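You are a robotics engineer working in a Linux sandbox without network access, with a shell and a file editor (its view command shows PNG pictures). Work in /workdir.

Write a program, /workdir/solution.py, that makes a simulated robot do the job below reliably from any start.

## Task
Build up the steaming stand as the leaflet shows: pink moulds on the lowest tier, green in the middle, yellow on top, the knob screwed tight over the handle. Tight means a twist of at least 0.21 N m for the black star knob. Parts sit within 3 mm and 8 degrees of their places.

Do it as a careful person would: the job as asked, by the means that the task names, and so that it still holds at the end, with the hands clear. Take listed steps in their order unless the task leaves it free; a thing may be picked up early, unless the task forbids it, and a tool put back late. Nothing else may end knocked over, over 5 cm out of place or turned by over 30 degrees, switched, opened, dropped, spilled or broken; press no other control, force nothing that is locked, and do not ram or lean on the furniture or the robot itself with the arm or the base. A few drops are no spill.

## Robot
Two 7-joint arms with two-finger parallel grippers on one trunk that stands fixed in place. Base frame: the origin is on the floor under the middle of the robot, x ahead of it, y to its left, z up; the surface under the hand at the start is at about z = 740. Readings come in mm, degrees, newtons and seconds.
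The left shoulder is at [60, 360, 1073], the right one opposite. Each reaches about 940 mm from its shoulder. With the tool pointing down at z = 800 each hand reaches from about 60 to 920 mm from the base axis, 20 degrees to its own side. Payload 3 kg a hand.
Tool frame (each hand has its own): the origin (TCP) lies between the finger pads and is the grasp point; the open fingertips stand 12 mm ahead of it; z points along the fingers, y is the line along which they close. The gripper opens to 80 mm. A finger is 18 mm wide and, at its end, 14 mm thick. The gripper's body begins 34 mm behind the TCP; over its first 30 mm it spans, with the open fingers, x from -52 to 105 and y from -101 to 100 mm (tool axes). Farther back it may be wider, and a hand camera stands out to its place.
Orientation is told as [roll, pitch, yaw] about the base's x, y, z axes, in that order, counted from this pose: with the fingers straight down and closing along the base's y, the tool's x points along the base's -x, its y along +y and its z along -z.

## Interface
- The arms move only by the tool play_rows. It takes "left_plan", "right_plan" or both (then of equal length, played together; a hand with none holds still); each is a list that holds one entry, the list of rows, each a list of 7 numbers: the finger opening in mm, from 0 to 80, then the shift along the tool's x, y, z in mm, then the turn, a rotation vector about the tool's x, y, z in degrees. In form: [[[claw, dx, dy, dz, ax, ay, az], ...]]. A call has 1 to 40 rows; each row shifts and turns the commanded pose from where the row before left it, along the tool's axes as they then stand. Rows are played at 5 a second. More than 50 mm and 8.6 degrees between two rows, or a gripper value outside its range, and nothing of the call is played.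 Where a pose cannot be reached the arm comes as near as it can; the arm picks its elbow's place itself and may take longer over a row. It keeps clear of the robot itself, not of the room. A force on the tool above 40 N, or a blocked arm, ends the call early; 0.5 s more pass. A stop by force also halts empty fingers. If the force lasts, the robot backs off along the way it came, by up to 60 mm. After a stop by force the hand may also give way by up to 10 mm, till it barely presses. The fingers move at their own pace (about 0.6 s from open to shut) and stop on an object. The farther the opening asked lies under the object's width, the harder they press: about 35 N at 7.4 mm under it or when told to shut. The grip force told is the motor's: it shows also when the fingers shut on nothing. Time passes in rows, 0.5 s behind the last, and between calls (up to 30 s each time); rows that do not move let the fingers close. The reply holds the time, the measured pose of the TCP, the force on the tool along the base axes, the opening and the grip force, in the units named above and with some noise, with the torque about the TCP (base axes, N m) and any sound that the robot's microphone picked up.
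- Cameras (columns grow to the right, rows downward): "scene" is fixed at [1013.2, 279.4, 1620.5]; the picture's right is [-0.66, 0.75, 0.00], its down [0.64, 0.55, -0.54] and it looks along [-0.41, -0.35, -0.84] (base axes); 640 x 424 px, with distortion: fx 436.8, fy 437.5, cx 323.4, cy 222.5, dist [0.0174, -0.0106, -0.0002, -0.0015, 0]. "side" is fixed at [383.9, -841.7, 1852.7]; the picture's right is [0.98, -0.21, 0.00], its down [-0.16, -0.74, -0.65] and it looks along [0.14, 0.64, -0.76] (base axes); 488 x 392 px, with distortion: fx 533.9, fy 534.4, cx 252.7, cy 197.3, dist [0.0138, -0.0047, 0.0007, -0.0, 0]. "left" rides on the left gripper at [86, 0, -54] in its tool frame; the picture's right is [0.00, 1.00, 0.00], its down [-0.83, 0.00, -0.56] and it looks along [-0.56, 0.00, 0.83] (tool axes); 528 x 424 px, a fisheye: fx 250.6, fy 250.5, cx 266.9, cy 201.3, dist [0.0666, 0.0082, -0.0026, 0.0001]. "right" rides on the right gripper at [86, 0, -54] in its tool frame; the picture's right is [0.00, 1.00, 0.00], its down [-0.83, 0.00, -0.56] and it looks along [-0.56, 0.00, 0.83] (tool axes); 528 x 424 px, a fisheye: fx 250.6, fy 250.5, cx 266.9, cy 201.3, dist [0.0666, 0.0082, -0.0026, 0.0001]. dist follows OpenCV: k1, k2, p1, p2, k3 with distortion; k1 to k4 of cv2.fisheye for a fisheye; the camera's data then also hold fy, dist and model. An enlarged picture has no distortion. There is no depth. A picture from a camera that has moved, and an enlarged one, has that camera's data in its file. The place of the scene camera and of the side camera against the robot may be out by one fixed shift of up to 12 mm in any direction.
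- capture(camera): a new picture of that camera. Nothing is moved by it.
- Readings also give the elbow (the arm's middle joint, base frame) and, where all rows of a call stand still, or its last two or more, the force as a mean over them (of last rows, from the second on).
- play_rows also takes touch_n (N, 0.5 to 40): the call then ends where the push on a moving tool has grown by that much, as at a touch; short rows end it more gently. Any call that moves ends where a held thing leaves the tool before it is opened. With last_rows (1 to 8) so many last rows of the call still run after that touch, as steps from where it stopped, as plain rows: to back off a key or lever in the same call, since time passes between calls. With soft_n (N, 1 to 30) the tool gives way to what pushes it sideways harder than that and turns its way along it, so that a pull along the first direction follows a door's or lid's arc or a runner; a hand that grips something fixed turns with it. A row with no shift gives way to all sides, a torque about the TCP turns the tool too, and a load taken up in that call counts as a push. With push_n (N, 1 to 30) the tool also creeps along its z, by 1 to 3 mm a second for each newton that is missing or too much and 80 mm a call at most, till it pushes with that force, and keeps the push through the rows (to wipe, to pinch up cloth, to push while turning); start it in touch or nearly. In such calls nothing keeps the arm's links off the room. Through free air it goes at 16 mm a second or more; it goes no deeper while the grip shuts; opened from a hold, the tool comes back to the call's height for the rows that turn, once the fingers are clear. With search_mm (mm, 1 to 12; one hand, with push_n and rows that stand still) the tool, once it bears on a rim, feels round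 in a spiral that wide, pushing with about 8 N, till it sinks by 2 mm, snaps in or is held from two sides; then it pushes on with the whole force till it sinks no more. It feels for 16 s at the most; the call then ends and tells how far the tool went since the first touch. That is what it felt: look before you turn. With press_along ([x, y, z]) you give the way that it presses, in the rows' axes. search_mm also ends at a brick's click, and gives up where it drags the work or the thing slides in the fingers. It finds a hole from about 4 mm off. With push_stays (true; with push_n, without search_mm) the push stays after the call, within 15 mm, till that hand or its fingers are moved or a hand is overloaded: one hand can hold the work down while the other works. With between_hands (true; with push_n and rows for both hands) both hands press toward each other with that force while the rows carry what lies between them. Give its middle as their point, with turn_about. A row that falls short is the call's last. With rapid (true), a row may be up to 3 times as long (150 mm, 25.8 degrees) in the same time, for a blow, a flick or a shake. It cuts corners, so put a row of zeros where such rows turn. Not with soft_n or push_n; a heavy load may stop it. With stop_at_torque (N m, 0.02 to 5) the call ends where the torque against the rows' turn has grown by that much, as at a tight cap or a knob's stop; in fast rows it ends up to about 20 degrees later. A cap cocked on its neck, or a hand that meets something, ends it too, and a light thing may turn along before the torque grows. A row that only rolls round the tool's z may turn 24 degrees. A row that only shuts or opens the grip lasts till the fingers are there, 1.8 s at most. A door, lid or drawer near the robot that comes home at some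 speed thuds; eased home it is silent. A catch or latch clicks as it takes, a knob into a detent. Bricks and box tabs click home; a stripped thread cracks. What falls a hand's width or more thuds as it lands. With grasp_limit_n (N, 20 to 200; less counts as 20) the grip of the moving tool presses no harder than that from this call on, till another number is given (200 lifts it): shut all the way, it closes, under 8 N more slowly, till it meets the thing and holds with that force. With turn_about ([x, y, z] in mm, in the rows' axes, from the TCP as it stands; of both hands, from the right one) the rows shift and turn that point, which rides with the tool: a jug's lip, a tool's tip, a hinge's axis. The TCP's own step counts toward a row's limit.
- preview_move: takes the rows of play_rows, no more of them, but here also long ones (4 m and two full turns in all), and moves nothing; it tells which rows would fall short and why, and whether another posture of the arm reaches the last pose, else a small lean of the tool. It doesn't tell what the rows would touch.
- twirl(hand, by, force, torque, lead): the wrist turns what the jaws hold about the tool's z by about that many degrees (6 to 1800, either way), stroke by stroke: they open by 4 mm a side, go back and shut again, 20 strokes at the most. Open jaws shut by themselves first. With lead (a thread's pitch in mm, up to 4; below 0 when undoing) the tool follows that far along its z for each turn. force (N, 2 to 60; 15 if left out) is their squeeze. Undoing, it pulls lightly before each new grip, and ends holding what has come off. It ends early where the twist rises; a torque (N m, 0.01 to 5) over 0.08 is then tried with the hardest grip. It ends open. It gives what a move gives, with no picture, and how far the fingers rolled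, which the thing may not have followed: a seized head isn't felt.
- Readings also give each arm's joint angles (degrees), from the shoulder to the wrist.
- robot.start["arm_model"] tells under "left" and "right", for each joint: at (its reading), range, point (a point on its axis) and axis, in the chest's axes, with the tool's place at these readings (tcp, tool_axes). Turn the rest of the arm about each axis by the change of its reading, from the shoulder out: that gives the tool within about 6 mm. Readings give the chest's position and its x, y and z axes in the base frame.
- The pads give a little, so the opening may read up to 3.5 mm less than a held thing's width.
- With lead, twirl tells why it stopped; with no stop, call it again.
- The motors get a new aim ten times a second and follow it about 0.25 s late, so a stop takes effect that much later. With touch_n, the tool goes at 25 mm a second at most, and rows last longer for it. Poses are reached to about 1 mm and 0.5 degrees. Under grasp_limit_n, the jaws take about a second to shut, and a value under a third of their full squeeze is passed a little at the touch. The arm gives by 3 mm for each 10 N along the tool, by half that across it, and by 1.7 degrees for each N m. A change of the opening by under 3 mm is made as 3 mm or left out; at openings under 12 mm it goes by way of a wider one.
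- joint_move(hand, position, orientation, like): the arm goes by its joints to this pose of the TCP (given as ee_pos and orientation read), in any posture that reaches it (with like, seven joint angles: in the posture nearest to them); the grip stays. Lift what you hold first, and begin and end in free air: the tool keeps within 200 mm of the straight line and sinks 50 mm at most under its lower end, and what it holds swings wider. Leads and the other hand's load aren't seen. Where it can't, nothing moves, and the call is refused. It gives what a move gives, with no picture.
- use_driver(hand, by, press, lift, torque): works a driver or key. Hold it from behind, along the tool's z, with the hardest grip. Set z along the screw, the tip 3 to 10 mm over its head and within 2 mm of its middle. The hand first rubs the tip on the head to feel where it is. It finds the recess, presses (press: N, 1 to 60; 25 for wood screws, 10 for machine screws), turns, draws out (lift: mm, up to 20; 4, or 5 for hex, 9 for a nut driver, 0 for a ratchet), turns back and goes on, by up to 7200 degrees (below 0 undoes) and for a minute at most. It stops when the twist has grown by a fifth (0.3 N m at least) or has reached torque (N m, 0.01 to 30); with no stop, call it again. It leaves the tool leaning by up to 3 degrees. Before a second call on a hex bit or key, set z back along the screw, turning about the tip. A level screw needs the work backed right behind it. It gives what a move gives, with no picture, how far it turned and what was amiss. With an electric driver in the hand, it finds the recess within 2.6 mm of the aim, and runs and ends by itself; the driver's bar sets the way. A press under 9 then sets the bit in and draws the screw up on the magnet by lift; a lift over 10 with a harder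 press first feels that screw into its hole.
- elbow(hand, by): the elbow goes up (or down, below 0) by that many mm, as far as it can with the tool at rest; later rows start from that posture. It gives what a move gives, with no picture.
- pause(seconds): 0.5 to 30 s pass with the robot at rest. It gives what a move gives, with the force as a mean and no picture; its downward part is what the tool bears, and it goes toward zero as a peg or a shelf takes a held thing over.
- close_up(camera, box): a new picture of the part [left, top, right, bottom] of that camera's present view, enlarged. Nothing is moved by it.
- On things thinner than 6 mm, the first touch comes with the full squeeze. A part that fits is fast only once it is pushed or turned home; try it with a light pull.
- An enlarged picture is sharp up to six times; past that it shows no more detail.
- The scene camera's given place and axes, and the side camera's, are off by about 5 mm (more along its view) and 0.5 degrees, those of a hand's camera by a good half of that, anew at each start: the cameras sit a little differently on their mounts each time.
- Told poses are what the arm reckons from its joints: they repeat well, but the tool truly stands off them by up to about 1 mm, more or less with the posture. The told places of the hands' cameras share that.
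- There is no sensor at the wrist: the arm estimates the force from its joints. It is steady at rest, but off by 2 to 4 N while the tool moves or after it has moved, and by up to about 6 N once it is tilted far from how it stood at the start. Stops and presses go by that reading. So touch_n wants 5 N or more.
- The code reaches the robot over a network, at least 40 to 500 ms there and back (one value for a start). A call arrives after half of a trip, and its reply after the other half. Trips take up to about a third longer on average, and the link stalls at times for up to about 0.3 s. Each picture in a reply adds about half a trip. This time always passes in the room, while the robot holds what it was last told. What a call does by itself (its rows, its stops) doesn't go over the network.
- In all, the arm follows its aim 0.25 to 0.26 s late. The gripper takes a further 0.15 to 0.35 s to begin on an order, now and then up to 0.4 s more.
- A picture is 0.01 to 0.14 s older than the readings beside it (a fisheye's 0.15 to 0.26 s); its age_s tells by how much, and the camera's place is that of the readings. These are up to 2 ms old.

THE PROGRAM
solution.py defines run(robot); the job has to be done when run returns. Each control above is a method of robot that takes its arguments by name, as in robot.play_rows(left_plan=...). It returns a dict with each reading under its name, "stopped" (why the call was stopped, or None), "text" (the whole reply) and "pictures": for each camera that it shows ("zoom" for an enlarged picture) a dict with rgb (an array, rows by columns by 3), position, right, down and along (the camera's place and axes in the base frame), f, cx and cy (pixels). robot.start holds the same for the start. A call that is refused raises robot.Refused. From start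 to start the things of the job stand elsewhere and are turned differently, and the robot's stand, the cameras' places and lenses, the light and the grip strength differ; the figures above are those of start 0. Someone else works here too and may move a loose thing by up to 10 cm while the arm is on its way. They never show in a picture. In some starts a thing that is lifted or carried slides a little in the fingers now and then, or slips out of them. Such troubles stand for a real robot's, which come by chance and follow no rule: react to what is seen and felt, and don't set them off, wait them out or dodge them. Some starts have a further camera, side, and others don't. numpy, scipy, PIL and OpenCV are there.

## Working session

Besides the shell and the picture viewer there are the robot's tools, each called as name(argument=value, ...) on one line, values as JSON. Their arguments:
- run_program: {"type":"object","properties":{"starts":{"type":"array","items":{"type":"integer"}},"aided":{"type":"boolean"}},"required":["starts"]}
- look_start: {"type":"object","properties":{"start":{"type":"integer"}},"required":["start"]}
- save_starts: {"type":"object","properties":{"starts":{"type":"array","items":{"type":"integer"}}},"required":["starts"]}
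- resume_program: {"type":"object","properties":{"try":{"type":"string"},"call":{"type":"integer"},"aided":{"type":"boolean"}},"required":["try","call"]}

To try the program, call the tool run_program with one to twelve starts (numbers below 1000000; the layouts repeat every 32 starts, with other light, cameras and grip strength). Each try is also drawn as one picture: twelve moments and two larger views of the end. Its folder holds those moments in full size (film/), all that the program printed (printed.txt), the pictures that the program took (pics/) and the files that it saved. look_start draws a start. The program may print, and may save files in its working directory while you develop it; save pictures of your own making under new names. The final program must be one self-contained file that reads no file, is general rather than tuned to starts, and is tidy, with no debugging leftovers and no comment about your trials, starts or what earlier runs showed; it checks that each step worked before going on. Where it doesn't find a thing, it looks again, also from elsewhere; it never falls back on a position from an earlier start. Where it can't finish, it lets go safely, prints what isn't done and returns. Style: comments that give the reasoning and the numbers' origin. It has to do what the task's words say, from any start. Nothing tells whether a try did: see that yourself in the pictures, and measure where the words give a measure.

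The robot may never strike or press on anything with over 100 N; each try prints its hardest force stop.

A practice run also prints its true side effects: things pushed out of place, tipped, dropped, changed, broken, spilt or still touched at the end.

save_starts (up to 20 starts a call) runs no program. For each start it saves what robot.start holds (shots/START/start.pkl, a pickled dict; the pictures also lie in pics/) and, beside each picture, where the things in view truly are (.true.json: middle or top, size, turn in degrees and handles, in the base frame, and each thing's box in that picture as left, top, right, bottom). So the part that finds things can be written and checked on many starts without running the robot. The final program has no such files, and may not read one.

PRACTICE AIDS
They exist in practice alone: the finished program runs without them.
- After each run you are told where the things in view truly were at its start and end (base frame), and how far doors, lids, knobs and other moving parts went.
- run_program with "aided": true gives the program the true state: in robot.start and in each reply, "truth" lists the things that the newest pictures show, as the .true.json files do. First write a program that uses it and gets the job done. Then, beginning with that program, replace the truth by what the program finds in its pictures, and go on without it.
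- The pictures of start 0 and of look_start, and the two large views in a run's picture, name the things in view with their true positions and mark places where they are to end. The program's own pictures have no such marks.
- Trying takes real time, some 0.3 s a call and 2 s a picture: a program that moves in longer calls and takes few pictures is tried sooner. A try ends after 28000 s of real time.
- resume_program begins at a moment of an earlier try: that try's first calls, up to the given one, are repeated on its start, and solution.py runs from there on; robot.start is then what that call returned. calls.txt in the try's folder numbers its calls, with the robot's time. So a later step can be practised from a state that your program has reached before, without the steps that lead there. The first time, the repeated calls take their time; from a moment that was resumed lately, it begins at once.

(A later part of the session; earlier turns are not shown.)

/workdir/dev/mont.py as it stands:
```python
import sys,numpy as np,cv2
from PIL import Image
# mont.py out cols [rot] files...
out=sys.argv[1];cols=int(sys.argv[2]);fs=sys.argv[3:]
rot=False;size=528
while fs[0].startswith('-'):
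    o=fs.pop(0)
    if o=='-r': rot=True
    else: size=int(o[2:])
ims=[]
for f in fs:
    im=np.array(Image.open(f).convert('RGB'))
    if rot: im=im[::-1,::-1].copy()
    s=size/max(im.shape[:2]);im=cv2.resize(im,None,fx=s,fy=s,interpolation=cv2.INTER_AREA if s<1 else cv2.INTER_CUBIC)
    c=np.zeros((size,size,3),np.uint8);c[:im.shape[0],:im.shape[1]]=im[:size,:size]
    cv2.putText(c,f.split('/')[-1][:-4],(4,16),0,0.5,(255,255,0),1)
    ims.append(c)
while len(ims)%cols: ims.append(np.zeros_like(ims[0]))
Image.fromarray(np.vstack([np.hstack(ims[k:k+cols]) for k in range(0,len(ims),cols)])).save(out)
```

```bash
cd /workdir/runs/025_start5; ls | head -20; grep -v '^  play' log.txt | grep -n -v '^view' | sed -n 1,200p | cut -c1-220
```

```text
calls.txt
film
film.png
fit001.jpg
fit001.pkl
fit002.jpg
fit002.pkl
fit003.jpg
fit003.pkl
fit004.jpg
fit004.pkl
fit005.jpg
fit005.pkl
fit006.jpg
fit006.pkl
fit007.jpg
fit007.pkl
fit008.jpg
fit008.pkl
fit009.jpg
1:fit 1 right tier 1 m 0.87 s 0.82 at [701.02  31.54 768.  ] yaw 11.45 lean 0.0 d [ 0.72 -0.46 -0.  ]
2:fit 2 left tier 1 m 0.9 s 0.89 at [696.33  32.78 767.67] yaw 11.17 lean 0.16 d [ 0.31 -0.01 -0.33]
3:fit 3 left tier 1 m 0.8 s 0.89 at [703.18  33.65 769.8 ] yaw 11.17 lean 0.11 d [-0.34 -0.39  1.8 ]
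4:fit 4 left tier 1 m 0.85 s 0.87 at [702.44  28.62 767.2 ] yaw 11.31 lean 0.2 d [-1.09  0.83 -0.8 ]
5:fit 5 left tier 1 m 0.83 s 0.88 at [702.2   28.48 770.22] yaw 11.1 lean 0.11 d [-0.08  0.69  2.22]
6:fit 6 right tier 1 m 0.97 s 0.84 at [702.41  31.15 767.82] yaw 11.45 lean 0.22 d [ 0.14 -0.4  -0.18]
7:fit 7 right tier 1 m 0.92 s 0.89 at [697.47  34.01 767.12] yaw 11.4 lean 0.2 d [ 0.2  -0.04 -0.88]
8:fit 8 right tier 1 m 0.91 s 0.85 at [696.55  29.42 766.96] yaw 11.4 lean 0.17 d [-0.72  0.37 -1.04]
9:fit 9 right tier 1 m 0.95 s 0.9 at [696.06  31.95 766.35] yaw 11.42 lean 0.18 d [ 1.28  0.4  -1.65]
10:fit 11 right handle 1 m 0.34 s 1.0 at [ 885.74 -526.21  740.  ] yaw 88.77 lean 0.0 d [ 0.3   1.09 -0.  ]
11:fit 12 right handle 1 m 0.24 s 0.66 at [499.23 -41.39 740.  ] yaw 90.96 lean 0.0 d [-0.21 -0.59  0.  ]
12:fit 13 right knob 1 m 0.93 s 1.0 at [ 579.18 -129.02  740.  ] yaw 0.17 lean 0.0 d [-0.26 -0.47  0.  ]
14:fit 15 right handle 1 m 0.34 s 1.0 at [ 288.98 -205.58  740.  ] yaw 90.13 lean 0.0 d [ 1.47 -0.59 -0.  ]
16:fit 17 left handle 1 m 0.3 s 1.0 at [689.08 450.41 740.  ] yaw -1.09 lean 0.0 d [0.55 0.22 0.  ]
17:fit 18 left handle 1 m 0.31 s 1.0 at [558.61 392.8  740.  ] yaw 9.66 lean 0.0 d [0.08 0.1  0.  ]
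18:fit 19 left handle 1 m 0.26 s 1.0 at [542.41 389.9  740.  ] yaw 9.73 lean 0.0 d [-2.86 -0.04  0.  ]
19:fit 20 left handle 1 m 0.38 s 1.0 at [290.1  190.99 740.  ] yaw 89.83 lean 0.0 d [ 0.57  0.55 -0.  ]
20:fit 21 left handle 1 m 0.27 s 1.0 at [247.45  31.73 740.  ] yaw 28.49 lean 0.0 d [ 0.43 -1.71 -0.  ]
21:fit 22 left handle 1 m 0.76 s 1.0 at [513.35  58.77 740.  ] yaw 7.58 lean 0.0 d [-0.42  0.58 -0.  ]
23:== advance c35 t=53
24:== pick c35 t=53 left ('pink mould', array([779.91, 255.13, 740.  ]))
25:fit 23 left pink mould 1 m 0.82 s 1.0 at [780.99 256.62 740.  ] yaw 0.0 lean 0.0 d [-0.17  0.24 -0.  ]
26:fit 24 left pink mould 1 m 0.99 s 0.92 at [654.27  62.88 806.18] yaw -40.45 lean 0.6 d [ 0.44  0.02 -0.83]
27:fit 25 left pink mould 1 m 0.93 s 0.93 at [653.89  62.83 806.  ] yaw -40.16 lean 1.85 d [ 0.06 -0.02 -1.  ]
28:fit 26 left tier 1 m 0.95 s 0.62 at [699.65  31.68 768.  ] yaw 11.08 lean 0.0 d [-1.37  0.14 -0.  ]
29:mould off [ 1.55 -0.37 44.18]
30:fit 27 left tier 1 m 0.81 s 0.67 at [700.22  32.72 768.  ] yaw 10.93 lean 0.0 d [ 0.57  1.04 -0.  ]
31:fit 28 left pink mould 1 m 0.96 s 1.0 at [653.13  64.33 762.  ] yaw -0.0 lean 0.0 d [-0.23 -0.08 -0.  ]
32:seated 0.96 [-0.23 -0.08 -0.  ] 0.0
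33:== advance c49 t=76
34:== pick c49 t=76 left ('pink mould', array([610.61, 165.38, 740.  ]))
35:fit 29 left pink mould 1 m 0.87 s 1.0 at [611.39 165.81 740.  ] yaw -0.0 lean 0.0 d [-0.47 -0.82 -0.  ]
36:fit 30 left pink mould 1 m 0.9 s 0.93 at [732.71  78.46 805.74] yaw 129.48 lean 0.91 d [ 1.18 -0.85 -1.36]
37:fit 31 left pink mould 1 m 0.87 s 0.92 at [732.36  78.39 806.01] yaw 129.7 lean 1.45 d [ 0.84 -0.92 -1.09]
38:fit 32 left tier 2 m 0.67 s 0.74 at [698.61  31.4  768.  ] yaw 10.84 lean 0.0 d [-1.61 -1.32 -0.  ]
39:mould off [ 2.33  0.25 43.74]
40:fit 33 left tier 2 m 0.78 s 0.66 at [699.1   30.79 768.  ] yaw 10.91 lean 0.0 d [ 0.49 -0.61 -0.  ]
41:fit 34 left pink mould 1 m 0.88 s 1.0 at [730.06  77.88 762.  ] yaw 0.0 lean 0.0 d [-0.75  0.25 -0.  ]
42:seated 0.88 [-0.75  0.25 -0.  ] 0.0
43:== advance c63 t=98
44:== pick c63 t=98 right ('pink mould', array([ 800.75, -240.14,  740.  ]))
45:fit 35 right pink mould 1 m 0.97 s 1.0 at [ 801.23 -242.32  740.  ] yaw -0.0 lean 0.0 d [ 0.48 -0.93  0.  ]
46:fit 36 right pink mould 1 m 0.96 s 0.94 at [666.53 -16.07 806.73] yaw 0.74 lean 0.7 d [0.69 0.68 0.33]
47:fit 37 right pink mould 1 m 0.94 s 0.91 at [666.56 -16.3  806.59] yaw -0.38 lean 1.51 d [0.72 0.44 0.19]
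48:fit 38 right tier 3 m 0.8 s 0.62 at [698.84  32.16 768.  ] yaw 11.42 lean 0.0 d [-0.26  1.37 -0.  ]
49:mould off [-1.02 -1.1  44.73]
50:fit 39 right tier 3 m 0.88 s 0.6 at [699.    32.89 768.  ] yaw 11.44 lean 0.0 d [0.16 0.72 0.  ]
51:fit 40 right pink mould 1 m 0.99 s 1.0 at [667.55 -15.28 762.  ] yaw 0.0 lean 0.0 d [-0.18 -1.02  0.  ]
52:seated 0.99 [-0.18 -1.02  0.  ] 0.0
53:== advance c78 t=123
54:== pick c78 t=123 right ('pink mould', array([479.8 , -22.12, 740.  ]))
55:fit 41 right pink mould 1 m 0.97 s 1.0 at [480.78 -20.43 740.  ] yaw 0.0 lean 0.0 d [-0.27 -0.81  0.  ]
56:fit 42 right pink mould 1 m 0.97 s 0.96 at [746.45   1.07 806.58] yaw -0.13 lean 0.53 d [ 0.39 -0.03  0.49]
57:fit 43 right pink mould 1 m 0.96 s 0.95 at [746.47   0.97 806.55] yaw 0.47 lean 0.92 d [ 0.4  -0.13  0.45]
58:fit 44 right tier 4 m 0.75 s 0.53 at [698.45  32.37 768.  ] yaw 11.36 lean 0.0 d [-0.55 -0.51 -0.  ]
59:mould off [ 0.91  0.04 44.58]
60:fit 45 right tier 4 m 0.8 s 0.51 at [698.61  32.8  768.  ] yaw 11.34 lean 0.0 d [0.16 0.42 0.  ]
61:fit 46 right pink mould 1 m 0.92 s 0.91 at [746.42   0.31 762.  ] yaw 0.0 lean 0.0 d [ 0.72 -1.13  0.  ]
62:seated 0.92 [ 0.72 -1.13  0.  ] 0.0
63:== advance c92 t=142
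64:== pick c92 t=142 left ('tier', array([902.44, 150.7 , 740.  ]))
65:   PRED [-0. -0.  0.  0. -1. -0.  1.] miss [ 0.02  0.68 -2.86  0.17 -0.3 ]
66:fit 47 left tier 1 m 0.76 s 0.71 at [902.71 150.94 740.  ] yaw -0.18 lean 0.0 d [0.27 0.24 0.  ]
67:== slide_on c99 t=159 left
68:fit 48 left tier 1 m 0.81 s 0.67 at [666.83 -19.52 948.4 ] yaw 11.51 lean 0.6 d [ 0.02 -0.18  0.12]
69:fit 49 left tier 1 m 0.8 s 0.67 at [666.83 -19.52 948.4 ] yaw 11.52 lean 0.61 d [ 0.03 -0.18  0.12]
70:fit 50 left post 1 m 0.88 s 0.89 at [700.48  31.47 740.  ] yaw 11.03 lean 0.0 d [ 1.87 -1.32 -0.  ]
71:left 0.51
72:fit 51 left tier 1 m 0.76 s 0.72 at [701.19  31.41 814.59] yaw 11.14 lean 0.19 d [ 0.71 -0.06  0.59]
73:on 0.76 [ 0.71 -0.06  0.59] 0.19 0.12
74:== advance c108 t=174
75:== pick c108 t=174 left ('green mould', array([783.15, 166.67, 740.  ]))
76:fit 52 left green mould 1 m 1.0 s 1.0 at [781.49 164.38 740.  ] yaw -0.0 lean 0.0 d [-0.41  0.21 -0.  ]
77:fit 53 left green mould 1 m 0.88 s 0.92 at [668.22 -15.93 850.4 ] yaw 119.48 lean 0.41 d [-0.49 -0.19 -2.  ]
78:fit 54 left green mould 1 m 0.91 s 0.92 at [667.87 -16.07 850.1 ] yaw 119.31 lean 1.13 d [-0.83 -0.32 -2.31]
79:fit 55 left tier 1 m 0.87 s 0.68 at [700.7   31.22 814.  ] yaw 11.15 lean 0.0 d [-0.48 -0.19 -0.  ]
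80:mould off [-0.98 -0.18 42.4 ]
81:fit 56 left tier 1 m 0.84 s 0.68 at [700.54  31.28 814.  ] yaw 11.77 lean 0.0 d [-0.16  0.06 -0.  ]
82:fit 57 left green mould 1 m 0.95 s 1.0 at [669.23 -16.21 808.  ] yaw -0.0 lean 0.0 d [-0.31 -0.17 -0.  ]
83:seated 0.95 [-0.31 -0.17 -0.  ] 0.0
84:== advance c122 t=204
85:== pick c122 t=204 left ('green mould', array([678.81, 255.89, 740.  ]))
86:fit 58 left green mould 1 m 0.61 s 1.0 at [679.9  256.39 740.  ] yaw 0.0 lean 0.0 d [-1.41 -0.75 -0.  ]
87:fit 59 left green mould 1 m 0.84 s 0.94 at [749.53  -0.65 851.27] yaw 139.55 lean 0.95 d [ 2.01 -0.61 -1.93]
88:fit 60 left green mould 1 m 0.84 s 0.94 at [749.19  -0.66 851.48] yaw 139.24 lean 1.49 d [ 1.67 -0.62 -1.72]
89:fit 61 left tier 2 m 0.73 s 0.69 at [699.83  31.02 814.  ] yaw 11.83 lean 0.0 d [-0.71 -0.26 -0.  ]
90:mould off [ 2.35 -0.72 43.27]
91:fit 62 left tier 2 m 0.73 s 0.63 at [699.86  30.75 814.  ] yaw 11.65 lean 0.0 d [ 0.03 -0.27  0.  ]
92:fit 63 left green mould 1 m 0.48 s 1.0 at [746.93  -0.64 808.  ] yaw 0.0 lean 0.0 d [-0.18 -0.29 -0.  ]
93:seated 0.48 [-0.18 -0.29 -0.  ] 0.0
94:== advance c136 t=227
95:== pick c136 t=227 right ('green mould', array([ 781.83, -124.45,  740.  ]))
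96:   PRED [-0. -0.  0.  1.  0.  0. -0.] miss [ 2.6   1.6   1.65 -0.1  -0.1 ]
97:   PRED [-0. -0.  0.  0. -0.  0. -0.] miss [ 2.07 -2.85 -0.55 -0.3  -0.3 ]
98:fit 64 right green mould 1 m 0.99 s 1.0 at [ 781.86 -124.65  740.  ] yaw -0.0 lean 0.0 d [ 0.02 -0.2  -0.  ]
99:fit 65 right green mould 1 m 0.92 s 0.9 at [652.53  60.38 851.24] yaw -170.22 lean 0.33 d [-0.47 -1.19 -1.86]
100:fit 66 right green mould 1 m 0.92 s 0.9 at [652.45  60.58 851.12] yaw -171.06 lean 1.04 d [-0.55 -0.98 -1.98]
101:fit 67 right tier 3 m 0.73 s 0.57 at [697.72  31.82 814.  ] yaw 12.06 lean 0.0 d [-2.14  1.07 -0.  ]
102:mould off [ 2.29 -2.2  43.24]
103:fit 68 right tier 3 m 0.84 s 0.59 at [698.81  30.87 814.  ] yaw 11.94 lean 0.0 d [ 1.1  -0.95  0.  ]
104:fit 69 right green mould 1 m 0.99 s 1.0 at [650.83  62.3  808.  ] yaw 0.0 lean 0.0 d [-0.57  0.57 -0.  ]
105:seated 0.99 [-0.57  0.57 -0.  ] 0.0
106:== advance c151 t=257
107:== pick c151 t=257 left ('green mould', array([ 547.14, -227.47,  740.  ]))
108:   PRED [ 1.  0. -0. -1. -1.  0.  0.] miss [-2.8   1.2  -2.56 -0.2   0.  ]
109:   PRED [-0.  0. -0. -0. -0. -0.  0.] miss [-3.1  -0.66  1.1  -0.41  0.2 ]
110:fit 70 left green mould 1 m 1.0 s 1.0 at [ 549.56 -229.48  740.  ] yaw 0.0 lean 0.0 d [-0.08  0.49  0.  ]
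111:fit 71 left green mould 1 m 0.92 s 0.9 at [729.62  77.78 852.77] yaw 9.83 lean 0.37 d [ 0.81 -0.27 -0.42]
112:fit 72 left green mould 1 m 0.91 s 0.9 at [729.66  77.64 852.84] yaw 9.87 lean 0.11 d [ 0.85 -0.41 -0.35]
113:fit 73 left tier 4 m 0.68 s 0.55 at [698.88  30.21 814.  ] yaw 11.69 lean 0.0 d [ 0.07 -0.67 -0.  ]
114:mould off [-0.33  0.3  44.77]
115:fit 74 left tier 4 m 0.54 s 0.64 at [700.38  29.86 814.  ] yaw 13.27 lean 0.0 d [ 1.49 -0.34  0.  ]
116:fit 75 left green mould 1 m 0.64 s 1.0 at [730.47  79.98 808.  ] yaw -0.0 lean 0.0 d [0.52 2.5  0.  ]
117:seated 0.64 [0.52 2.5  0.  ] 0.0
118:== advance c166 t=285
119:== pick c166 t=285 right ('tier', array([ 901.02, -109.06,  740.  ]))
120:   PRED [ 0. -1.  0.  0. -0.  0.  1.] miss [ 1.4   2.1  -1.95 -0.3   0.1 ]
121:fit 76 right tier 1 m 0.85 s 0.77 at [ 902.45 -110.04  740.  ] yaw 0.1 lean 0.0 d [0.18 0.28 0.  ]
122:== slide_on c173 t=301 right
123:fit 77 right tier 1 m 0.88 s 0.7 at [664.71 -21.2  946.72] yaw 101.36 lean 0.14 d [ 0.27 -0.31  0.12]
124:fit 78 right tier 1 m 0.88 s 0.7 at [664.71 -21.2  946.72] yaw 101.36 lean 0.14 d [ 0.27 -0.31  0.12]
125:fit 79 right post 1 m 0.84 s 0.9 at [698.96  32.71 740.  ] yaw 14.04 lean 0.0 d [ 0.78  2.45 -0.  ]
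126:left 0.02
127:fit 80 right tier 1 m 0.78 s 0.71 at [699.12  33.14 860.95] yaw 104.22 lean 0.11 d [0.16 0.43 0.95]
128:on 0.78 [0.16 0.43 0.95] 0.11 0.19
129:== advance c183 t=320
130:== pick c183 t=320 right ('yellow mould', array([ 929.96, -249.86,  740.  ]))
131:fit 81 right yellow mould 1 m 0.94 s 1.0 at [ 931.5  -250.96  740.  ] yaw -0.0 lean 0.0 d [-0.96  0.16 -0.  ]
132:   PRED [ 0. -0. -0. -0.  1. -0. -1.] miss [-1.4   0.14 -2.7   0.08  0.3 ]
133:fit 82 right yellow mould 1 m 0.96 s 0.94 at [649.89  61.55 896.5 ] yaw 0.14 lean 1.26 d [ 0.66 -0.53  0.19]
134:fit 83 right yellow mould 1 m 0.94 s 0.95 at [650.19  61.51 896.67] yaw 0.51 lean 2.2 d [ 0.96 -0.56  0.36]
135:fit 84 right tier 1 m 0.92 s 0.71 at [699.61  31.18 860.  ] yaw 104.19 lean 0.0 d [ 0.5  -1.96  0.  ]
136:mould off [-1.14  1.39 42.5 ]
137:fit 85 right tier 1 m 0.82 s 0.78 at [699.69  31.61 860.  ] yaw 103.53 lean 0.0 d [0.08 0.43 0.  ]
138:fit 86 right yellow mould 1 m 0.93 s 1.0 at [650.95  61.31 854.  ] yaw 0.0 lean 0.0 d [-0.49  0.17 -0.  ]
139:seated 0.93 [-0.49  0.17 -0.  ] 0.0
140:== advance c197 t=347
141:== pick c197 t=347 right ('yellow mould', array([ 682.12, -119.48,  740.  ]))
142:fit 87 right yellow mould 1 m 0.87 s 1.0 at [ 681.45 -118.67  740.  ] yaw -0.0 lean 0.0 d [ 0.58 -0.44 -0.  ]
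143:fit 88 right yellow mould 1 m 0.85 s 0.95 at [670.92 -18.36 894.91] yaw -30.36 lean 0.45 d [ 0.75 -1.12 -3.7 ]
144:fit 89 right yellow mould 1 m 0.87 s 0.94 at [671.06 -18.94 894.44] yaw -28.96 lean 1.92 d [ 0.89 -1.69 -4.17]
145:fit 90 right tier 2 m 0.77 s 0.68 at [698.93  32.47 860.  ] yaw 103.92 lean 0.0 d [-0.76  0.86  0.  ]
146:mould off [ 1.19 -2.38 40.91]
147:fit 91 right tier 2 m 0.67 s 0.64 at [699.56  33.   860.  ] yaw 103.91 lean 0.0 d [0.63 0.54 0.  ]
148:fit 92 right yellow mould 1 m 1.0 s 1.0 at [670.32 -15.27 854.  ] yaw -0.0 lean 0.0 d [-0.02  0.17  0.  ]
149:seated 1.0 [-0.02  0.17  0.  ] 0.0
150:== advance c211 t=370
151:== pick c211 t=370 right ('yellow mould', array([451.69, 214.46, 740.  ]))
152:fit 93 right yellow mould 1 m 0.98 s 1.0 at [452.15 213.1  740.  ] yaw -0.0 lean 0.0 d [ 0.47 -0.11 -0.  ]
153:fit 94 right yellow mould 1 m 0.71 s 0.96 at [749.97   3.7  896.32] yaw 0.0 lean 0.32 d [ 0.88 -0.51 -1.28]
154:fit 95 right yellow mould 1 m 0.71 s 0.98 at [750.15   3.56 896.2 ] yaw 0.33 lean 0.3 d [ 1.06 -0.66 -1.4 ]
155:fit 96 right tier 3 m 0.53 s 0.64 at [698.82  31.67 860.  ] yaw 103.72 lean 0.0 d [-0.73 -1.33 -0.  ]
156:PRINT Setback: the stand is no longer where it was seen.
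157:TRUTH steaming stand base [699, 31, 837] t0; pink [729, 79, 775] t0; pink [667, -17, 775] t0; pink [651, 63, 775] t0; pink [746, -1, 775] t0; steaming tier [699, 31, 837] t0; green [748, 1, 821] t0; green [731, 82, 8
158:== free_hands c220 t=386
159:   PRED [-0. -1. -0.  1. -0.  0.  0.] miss [ 2.8  -0.3   1.44  0.1   0.3 ]
160:fit 97 left tier 3 m 0.89 s 0.09 at [722.25 376.42 860.  ] yaw 94.94 lean 0.0 d [-0.83  0.55  0.  ]
161:fit 98 left tier 3 m 0.42 s 0.79 at [683.07 111.42 860.  ] yaw 102.83 lean 0.0 d [ 1.24  0.79 -0.  ]
162:fit 99 left tier 3 m 0.52 s 0.83 at [701.04  33.07 860.  ] yaw 103.06 lean 0.0 d [0.21 0.44 0.  ]
163:fit 100 left tier 3 m 0.31 s 0.4 at [627.7  322.01 860.  ] yaw 140.58 lean 0.0 d [ 0.37 -0.12  0.  ]
164:fit 101 right tier 3 m 0.28 s 0.31 at [364.02 -82.23 860.  ] yaw 143.91 lean 0.0 d [ 3.08 -0.27 -0.  ]
165:fit 102 right tier 3 m 0.66 s 0.83 at [699.66  31.9  860.  ] yaw 103.81 lean 0.0 d [-0.28 -0.63  0.  ]
168:== advance c235 t=427
169:== pick c235 t=427 left ('yellow mould', array([460.07, -57.54, 740.  ]))
170:fit 105 left yellow mould 1 m 0.69 s 1.0 at [459.66 -59.74 740.  ] yaw -0.1 lean 0.0 d [-0.41  0.3  -0.  ]
171:fit 106 left yellow mould 1 m 0.48 s 0.89 at [747.3    2.05 892.75] yaw -10.45 lean 0.88 d [-0.82 -0.18 -6.35]
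172:fit 107 left yellow mould 1 m 0.52 s 0.89 at [746.03   1.98 892.64] yaw -11.02 lean 4.12 d [-2.09 -0.25 -6.47]
173:fit 108 left tier 3 m 0.51 s 0.34 at [699.69  31.38 860.  ] yaw 103.56 lean 0.0 d [ 0.03 -0.52 -0.  ]
174:PRINT Setback: the stand is no longer where it was seen.
175:TRUTH steaming stand base [699, 31, 837] t0; pink [729, 79, 775] t0; pink [667, -17, 775] t0; pink [651, 63, 775] t0; pink [746, -1, 775] t0; steaming tier [699, 31, 837] t0; green [748, 1, 821] t0; green [731, 82, 8
176:== free_hands c244 t=441
177:fit 109 left tier 3 m 0.68 s 0.8 at [700.35  31.82 860.  ] yaw 103.33 lean 0.0 d [1.12 0.54 0.  ]
180:== advance c254 t=456
181:== pick c254 t=456 left ('yellow mould', array([460., -60., 740.]))
182:fit 112 left yellow mould 1 m 0.84 s 1.0 at [461.05 -60.63 740.  ] yaw -15.35 lean 0.0 d [-1.45  0.62 -0.  ]
183:fit 113 left yellow mould 1 m 0.48 s 0.94 at [747.58   1.1  898.17] yaw 10.69 lean 1.31 d [-0.9  -0.63 -1.03]
184:fit 114 left yellow mould 1 m 0.54 s 0.95 at [748.     1.25 898.34] yaw 6.72 lean 2.19 d [-0.48 -0.48 -0.86]
185:fit 115 left tier 3 m 0.59 s 0.28 at [699.6   31.52 860.  ] yaw 103.43 lean 0.0 d [-0.75 -0.3  -0.  ]
186:mould off [-0.21 -0.8  44.17]
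187:fit 116 left tier 3 m 0.78 s 0.46 at [700.    31.57 860.  ] yaw 103.38 lean 0.0 d [ 0.4   0.05 -0.  ]
188:fit 117 left yellow mould 1 m 0.55 s 1.0 at [748.16   2.49 854.  ] yaw 0.0 lean 0.0 d [-0.    0.58 -0.  ]
189:seated 0.55 [-0.    0.58 -0.  ] 0.0
190:== advance c268 t=476
191:== pick c268 t=476 left ('yellow mould', array([697.41, 166.01, 740.  ]))
192:fit 118 left yellow mould 1 m 0.99 s 1.0 at [696.24 164.32 740.  ] yaw 0.0 lean 0.0 d [ 0.08 -0.44  0.  ]
193:fit 119 left yellow mould 1 m 0.82 s 0.91 at [729.95  79.21 898.28] yaw -0.26 lean 0.42 d [ 1.03 -0.57 -0.52]
194:fit 120 left yellow mould 1 m 0.82 s 0.91 at [730.    79.15 898.27] yaw -0.72 lean 0.75 d [ 1.08 -0.62 -0.53]
195:fit 121 left tier 4 m 0.71 s 0.63 at [699.57  30.77 860.  ] yaw 103.52 lean 0.0 d [-0.43 -0.8  -0.  ]
196:mould off [ 0.85  0.19 44.28]
197:fit 122 left tier 4 m 0.68 s 0.65 at [699.69  30.29 860.  ] yaw 103.4 lean 0.0 d [ 0.12 -0.48  0.  ]
198:fit 123 left yellow mould 1 m 0.89 s 1.0 at [729.37  79.51 854.  ] yaw 0.0 lean 0.0 d [ 0.04  1.05 -0.  ]
199:seated 0.89 [ 0.04  1.05 -0.  ] 0.0
200:== advance c282 t=500
201:== pick c282 t=500 left ('handle', array([516.52,  59.43, 740.  ]))
202:fit 124 left handle 1 m 0.81 s 1.0 at [514.73  59.56 740.  ] yaw 7.64 lean 0.0 d [-0.54  0.14 -0.  ]
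203:== slide_on c288 t=515 left
204:fit 125 left handle 1 m 0.68 s 0.83 at [651.99  50.26 944.26] yaw 13.55 lean 0.48 d [-0.78 -0.69 -3.54]
205:fit 126 left handle 1 m 0.67 s 0.84 at [653.13  50.9  947.62] yaw 13.4 lean 0.39 d [ 0.36 -0.05 -0.18]
206:fit 127 left post 1 m 0.96 s 0.92 at [700.02  31.5  740.  ] yaw 12.25 lean 0.0 d [ 0.5   1.64 -0.  ]
207:left 7.56
```

View /workdir/runs/025_start5/film.png

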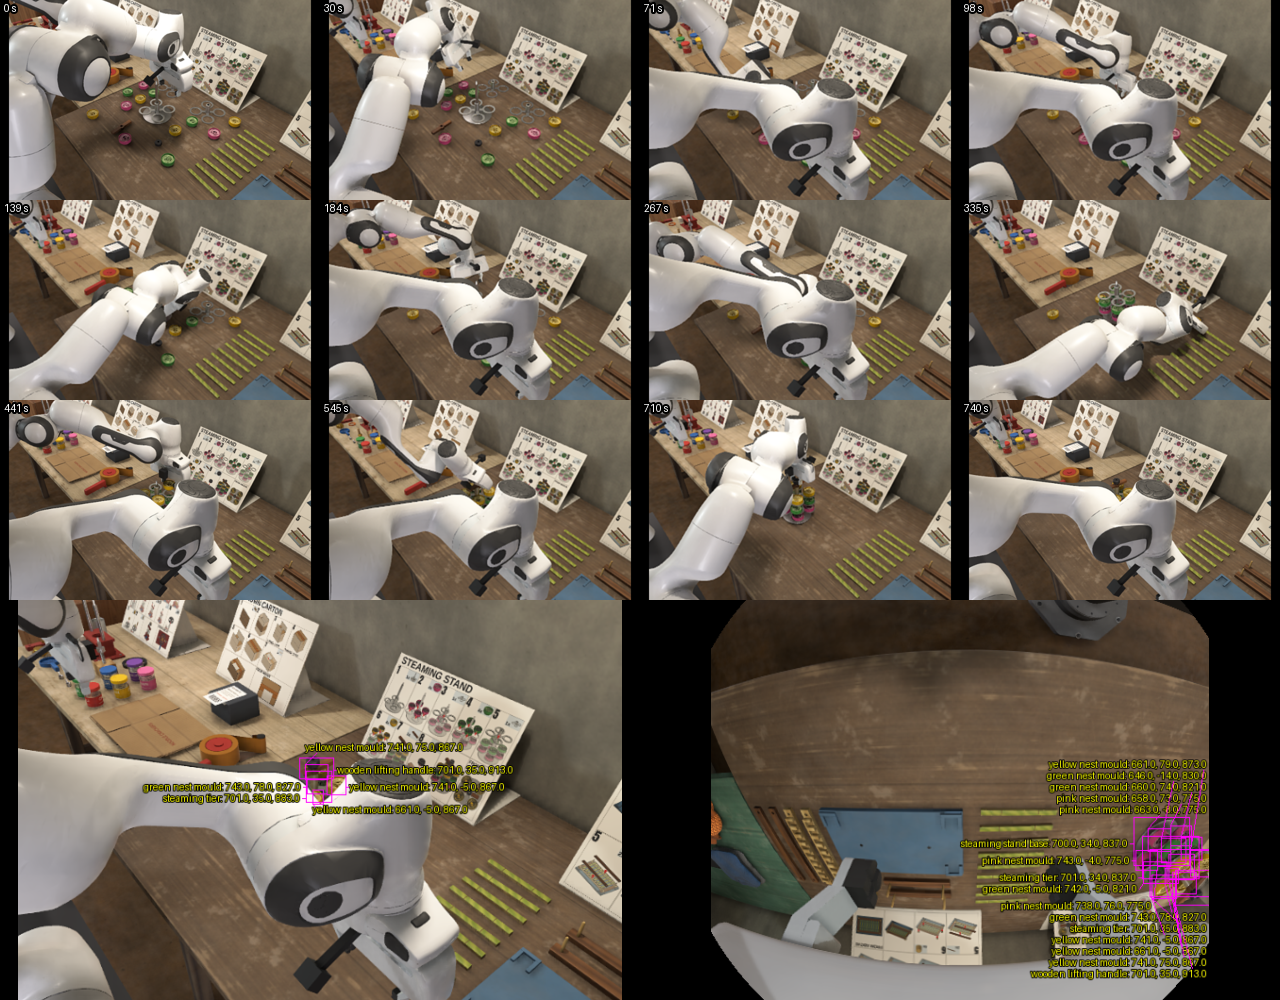

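```bash
cd /workdir/runs/025_start5; grep TRUTH log.txt; sed -n '/== advance c151/,/== advance c166/p' log.txt | cut -c1-200; cd /workdir; python3 dev/mont.py view/a.png 3 runs/025_start5/fit0{63,74,75,76,79,80}.jpg
```

```text
TRUTH steaming stand base [699, 31, 837] t0; pink [729, 79, 775] t0; pink [667, -17, 775] t0; pink [651, 63, 775] t0; pink [746, -1, 775] t0; steaming tier [699, 31, 837] t0; green [748, 1, 821] t0; green [731, 82, 827] t20; green [651, 61, 821] t0; green [656, -28, 830] t0; steaming tier [699, 31, 883] t1; yellow [749, 4, 911] t0; yellow [670, -17, 866] t1; yellow [650, 61, 866] t1; yellow [696, 165, 753] t0; wooden lifting handle [514, 59, 747] t0
TRUTH steaming stand base [699, 31, 837] t0; pink [729, 79, 775] t0; pink [667, -17, 775] t0; pink [651, 63, 775] t0; pink [746, -1, 775] t0; steaming tier [699, 31, 837] t0; green [748, 1, 821] t0; green [731, 82, 827] t20; green [651, 61, 821] t0; green [656, -28, 830] t0; steaming tier [699, 31, 883] t1; yellow [747, 2, 904] t0; yellow [670, -17, 866] t1; yellow [650, 61, 866] t1; yellow [696, 165, 753] t0; wooden lifting handle [514, 59, 747] t0
TRUTH steaming stand base [700, 34, 837] t0; pink [738, 76, 775] t0; pink [663, -8, 775] t0; pink [658, 73, 775] t0; pink [743, -4, 775] t0; steaming tier [701, 34, 837] t0; green [742, -5, 821] t0; green [743, 78, 827] t22; green [660, 74, 821] t0; green [646, -14, 830] t0; steaming tier [701, 35, 883] t0; yellow [741, -5, 867] t0; yellow [661, -5, 867] t0; yellow [661, 79, 873] t22; yellow [741, 75, 867] t0; wooden lifting handle [701, 35, 913] t0
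== advance c151 t=257
== pick c151 t=257 left ('green mould', array([ 547.14, -227.47,  740.  ]))
  play c152 right 21  -> [ 377.2  -498.8  1047.44  179.8     0.  ] w 64.5 F [-0.3 -0.3  1.2] J [-24 -35   1 156   1  59 -24] 
   PRED [ 1.  0. -0. -1. -1.  0.  0.] miss [-2.8   1.2  -2.56 -0.2   0.  ]
  play c153 left 19  -> [ 545.4  -226.5   822.45  229.59   45.2 ] w 64.0 F [-0.6  2.1  1. ] J [29 62 20 68 33 58 69] 
   PRED [-0.  0. -0. -0. -0. -0.  0.] miss [-3.1  -0.66  1.1  -0.41  0.2 ]
fit 70 left green mould 1 m 1.0 s 1.0 at [ 549.56 -229.48  740.  ] yaw 0.0 lean 0.0 d [-0.08  0.49  0.  ]
  play c155 left 2  -> [ 552.   -228.2   806.35  230.23   45.2 ] w 64.0 F [-1.   2.4  0.8] J [29 64 20 65 33 58 69] 
  play c156 left 2 {'touch_n': 7.0} -> [ 550.8  -228.    766.55  230.04   44.9 ] w 64.0 F [-0.3  2.   1.5] J [30 69 20 62 33 56 68] 
  play c157 left 1  -> [ 550.9  -227.8   766.35  230.04   44.9 ] w 52.8 F [-0.3  1.7  1.5] J [30 69 20 62 33 56 68] 
  play c158 left 1  -> [ 550.9  -227.8   766.35  230.04   44.9 ] w 52.8 F [-0.3  2.   1.4] J [30 69 20 62 33 56 68] 
  play c159 left 19  -> [729.9   79.8  879.55 239.86  44.7 ] w 52.8 F [-1.5  2.6  0.6] J [ 5 56 13 66 33 76 60] 
fit 71 left green mould 1 m 0.92 s 0.9 at [729.62  77.78 852.77] yaw 9.83 lean 0.37 d [ 0.81 -0.27 -0.42]
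fit 72 left green mould 1 m 0.91 s 0.9 at [729.66  77.64 852.84] yaw 9.87 lean 0.11 d [ 0.85 -0.41 -0.35]
fit 73 left tier 4 m 0.68 s 0.55 at [698.88  30.21 814.  ] yaw 11.69 lean 0.0 d [ 0.07 -0.67 -0.  ]
mould off [-0.33  0.3  44.77]
  play c161 left 4  -> [730.9   79.5  849.35 240.25  45.1 ] w 52.8 F [-1.6  2.3  0.3] J [ 5 59 13 66 33 74 58] 
  play c162 left 2 {'touch_n': 7.0} -> [729.    80.   833.95 240.16  44.6 ] w 52.8 F [-0.8  1.4  1.9] J [ 5 60 12 66 33 73 58] 
  play c163 left 1  -> [728.9   80.1  833.95 240.16  44.5 ] w 63.8 F [-1.4  1.1  1.8] J [ 5 60 12 66 33 73 58] 
  play c164 left 1  -> [728.9   80.1  833.95 240.16  44.6 ] w 63.8 F [-1.5  1.1  1.8] J [ 5 60 12 66 33 73 58] 
  play c165 left 3  -> [729.4   80.   888.45 240.16  44.5 ] w 63.8 F [-1.1  0.5  0.1] J [ 5 54 13 67 33 76 61] 
fit 74 left tier 4 m 0.54 s 0.64 at [700.38  29.86 814.  ] yaw 13.27 lean 0.0 d [ 1.49 -0.34  0.  ]
fit 75 left green mould 1 m 0.64 s 1.0 at [730.47  79.98 808.  ] yaw -0.0 lean 0.0 d [0.52 2.5  0.  ]
seated 0.64 [0.52 2.5  0.  ] 0.0
== advance c166 t=285
```

View /workdir/view/a.png

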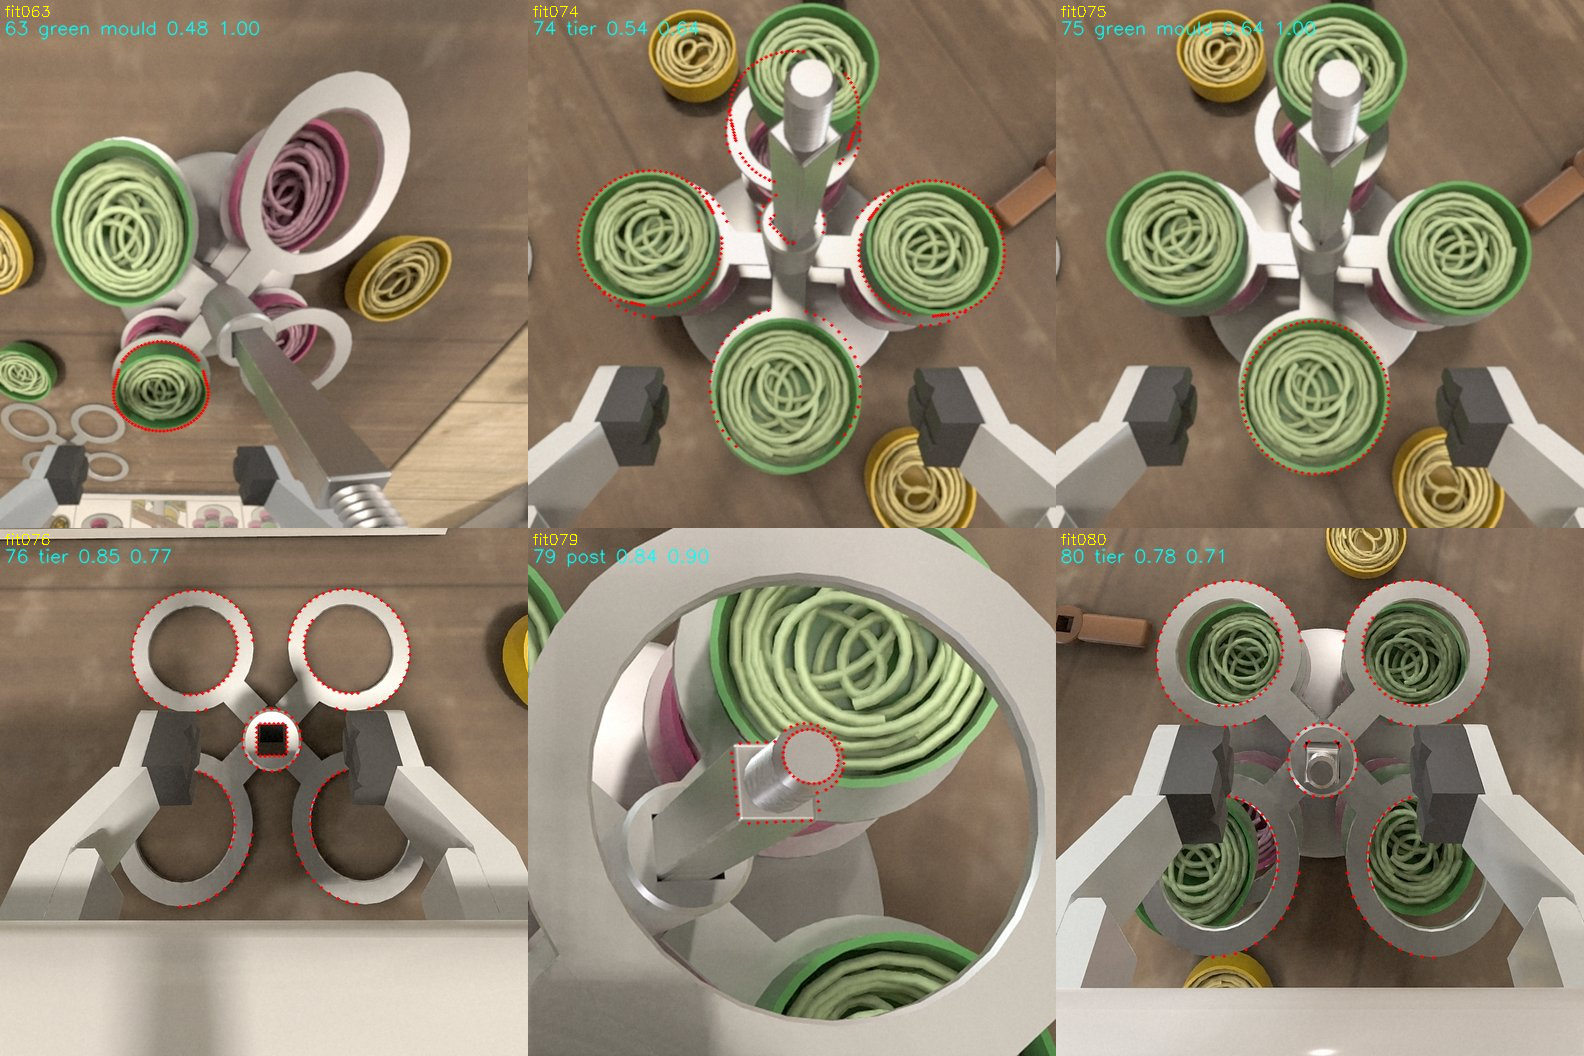

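```bash
cd /workdir; python3 dev/mont.py view/a.png 3 runs/025_start5/fit0{68,73,74}.jpg runs/025_start5/fit1{21,22,23}.jpg; for s in 8 9 27; do echo; echo START $s; grep -E 'TRUTH|PRINT' runs/025_start$s/log.txt | head -6 | cut -c1-600; done
```

```text
START 8
PRINT Setback: the stand is no longer where it was seen.
TRUTH steaming stand base [723, -23, 837] t0; pink [682, 16, 775] t0; pink [685, -64, 775] t0; pink [765, -61, 775] t0; pink [762, 19, 775] t0; steaming tier [901, 100, 763] t0; green [464, 108, 753] t0; green [680, 13, 820] t1; green [683, -65, 866] t0; green [759, 20, 820] t1; steaming tier [723, -23, 837] t1; yellow [693, 202, 753] t0; yellow [868, -280, 753] t0; yellow [552, -286, 753] t0; yellow [606, 103, 753] t0; wooden lifting handle [579, -40, 747] t0
PRINT Setback: the stand is no longer where it was seen.
TRUTH steaming stand base [723, -23, 837] t0; pink [682, 16, 775] t0; pink [685, -64, 775] t0; pink [765, -61, 775] t0; pink [762, 19, 775] t0; steaming tier [901, 100, 763] t0; green [686, -67, 821] t0; green [680, 13, 821] t0; green [765, -62, 867] t0; green [759, 20, 821] t0; steaming tier [723, -23, 837] t0; yellow [693, 202, 753] t0; yellow [868, -280, 753] t0; yellow [552, -286, 753] t0; yellow [606, 103, 753] t0; wooden lifting handle [579, -40, 747] t0
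PRINT Setback: the stand is no longer where it was seen.
TRUTH steaming stand base [723, -23, 837] t0; pink [682, 16, 775] t0; pink [685, -64, 775] t0; pink [765, -61, 775] t0; pink [762, 19, 775] t0; steaming tier [901, 100, 763] t0; green [686, -67, 821] t0; green [680, 13, 821] t0; green [768, -61, 867] t0; green [759, 20, 821] t0; steaming tier [723, -23, 837] t0; yellow [693, 202, 753] t0; yellow [868, -280, 753] t0; yellow [552, -286, 753] t0; yellow [606, 103, 753] t0; wooden lifting handle [579, -40, 747] t0

START 9
PRINT Setback: the stand is no longer where it was seen.
TRUTH steaming stand base [712, -16, 837] t0; pink [756, -51, 775] t0; pink [668, 19, 775] t0; pink [746, 28, 775] t0; pink [677, -60, 775] t0; steaming tier [712, -16, 837] t2; green [747, 29, 865] t0; green [636, -296, 753] t0; green [668, 19, 820] t2; green [772, 116, 753] t0; steaming tier [888, -130, 763] t0; yellow [644, 133, 753] t0; yellow [476, -241, 753] t0; yellow [857, -282, 753] t0; yellow [441, 122, 753] t0; wooden lifting handle [563, -38, 747] t0
PRINT Setback: the stand is no longer where it was seen.
TRUTH steaming stand base [712, -16, 837] t0; pink [756, -51, 775] t0; pink [668, 19, 775] t0; pink [746, 28, 775] t0; pink [677, -60, 775] t0; steaming tier [712, -16, 837] t2; green [440, 0, 753] t0; green [636, -296, 753] t0; green [668, 19, 820] t2; green [749, 29, 866] t0; steaming tier [888, -130, 763] t0; yellow [644, 133, 753] t0; yellow [476, -241, 753] t0; yellow [857, -282, 753] t0; yellow [441, 122, 753] t0; wooden lifting handle [563, -38, 747] t0
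PRINT Setback: the stand is no longer where it was seen.
TRUTH steaming stand base [712, -16, 837] t0; pink [756, -51, 775] t0; pink [668, 19, 775] t0; pink [746, 28, 775] t0; pink [677, -60, 775] t0; steaming tier [712, -16, 837] t2; green [440, 0, 753] t0; green [636, -296, 753] t0; green [668, 19, 820] t2; green [749, 28, 866] t0; steaming tier [888, -130, 763] t0; yellow [644, 133, 753] t0; yellow [476, -241, 753] t0; yellow [857, -282, 753] t0; yellow [441, 122, 753] t0; wooden lifting handle [563, -38, 747] t0

START 27
PRINT Setback: the tier slipped out of the fingers.
TRUTH steaming stand base [734, -42, 837] t0; pink [770, 1, 775] t0; pink [778, -78, 775] t0; pink [697, -86, 775] t0; pink [690, -6, 775] t0; steaming tier [734, -42, 837] t0; green [770, 1, 821] t0; green [698, -85, 821] t0; green [777, -79, 821] t0; green [689, -6, 821] t0; steaming tier [908, -225, 763] t0; yellow [543, 119, 753] t0; yellow [603, -183, 753] t0; yellow [715, -309, 753] t0; yellow [668, 126, 753] t0; wooden lifting handle [521, -17, 747] t0
PRINT Setback: the stand is no longer where it was seen.
TRUTH steaming stand base [734, -42, 837] t0; pink [770, 1, 775] t0; pink [778, -78, 775] t0; pink [697, -86, 775] t0; pink [690, -6, 775] t0; steaming tier [734, -42, 837] t0; green [770, 1, 821] t0; green [698, -85, 821] t0; green [777, -79, 821] t0; green [689, -6, 821] t0; steaming tier [734, -42, 883] t2; yellow [770, 1, 912] t0; yellow [690, -7, 865] t2; yellow [715, -309, 753] t0; yellow [668, 126, 753] t0; wooden lifting handle [521, -17, 747] t0
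PRINT Setback: the yellow mould does not sit in its ring.
TRUTH steaming stand base [734, -42, 837] t0; pink [770, 1, 775] t0; pink [778, -78, 775] t0; pink [697, -86, 775] t0; pink [690, -6, 775] t0; steaming tier [734, -42, 837] t0; green [774, 4, 827] t32; green [696, -85, 821] t0; green [776, -80, 821] t0; green [692, -4, 821] t0; steaming tier [734, -42, 883] t0; yellow [480, 79, 753] t0; yellow [690, -3, 872] t12; yellow [694, -82, 867] t0; yellow [770, 1, 872] t21; wooden lifting handle [521, -17, 747] t0
```

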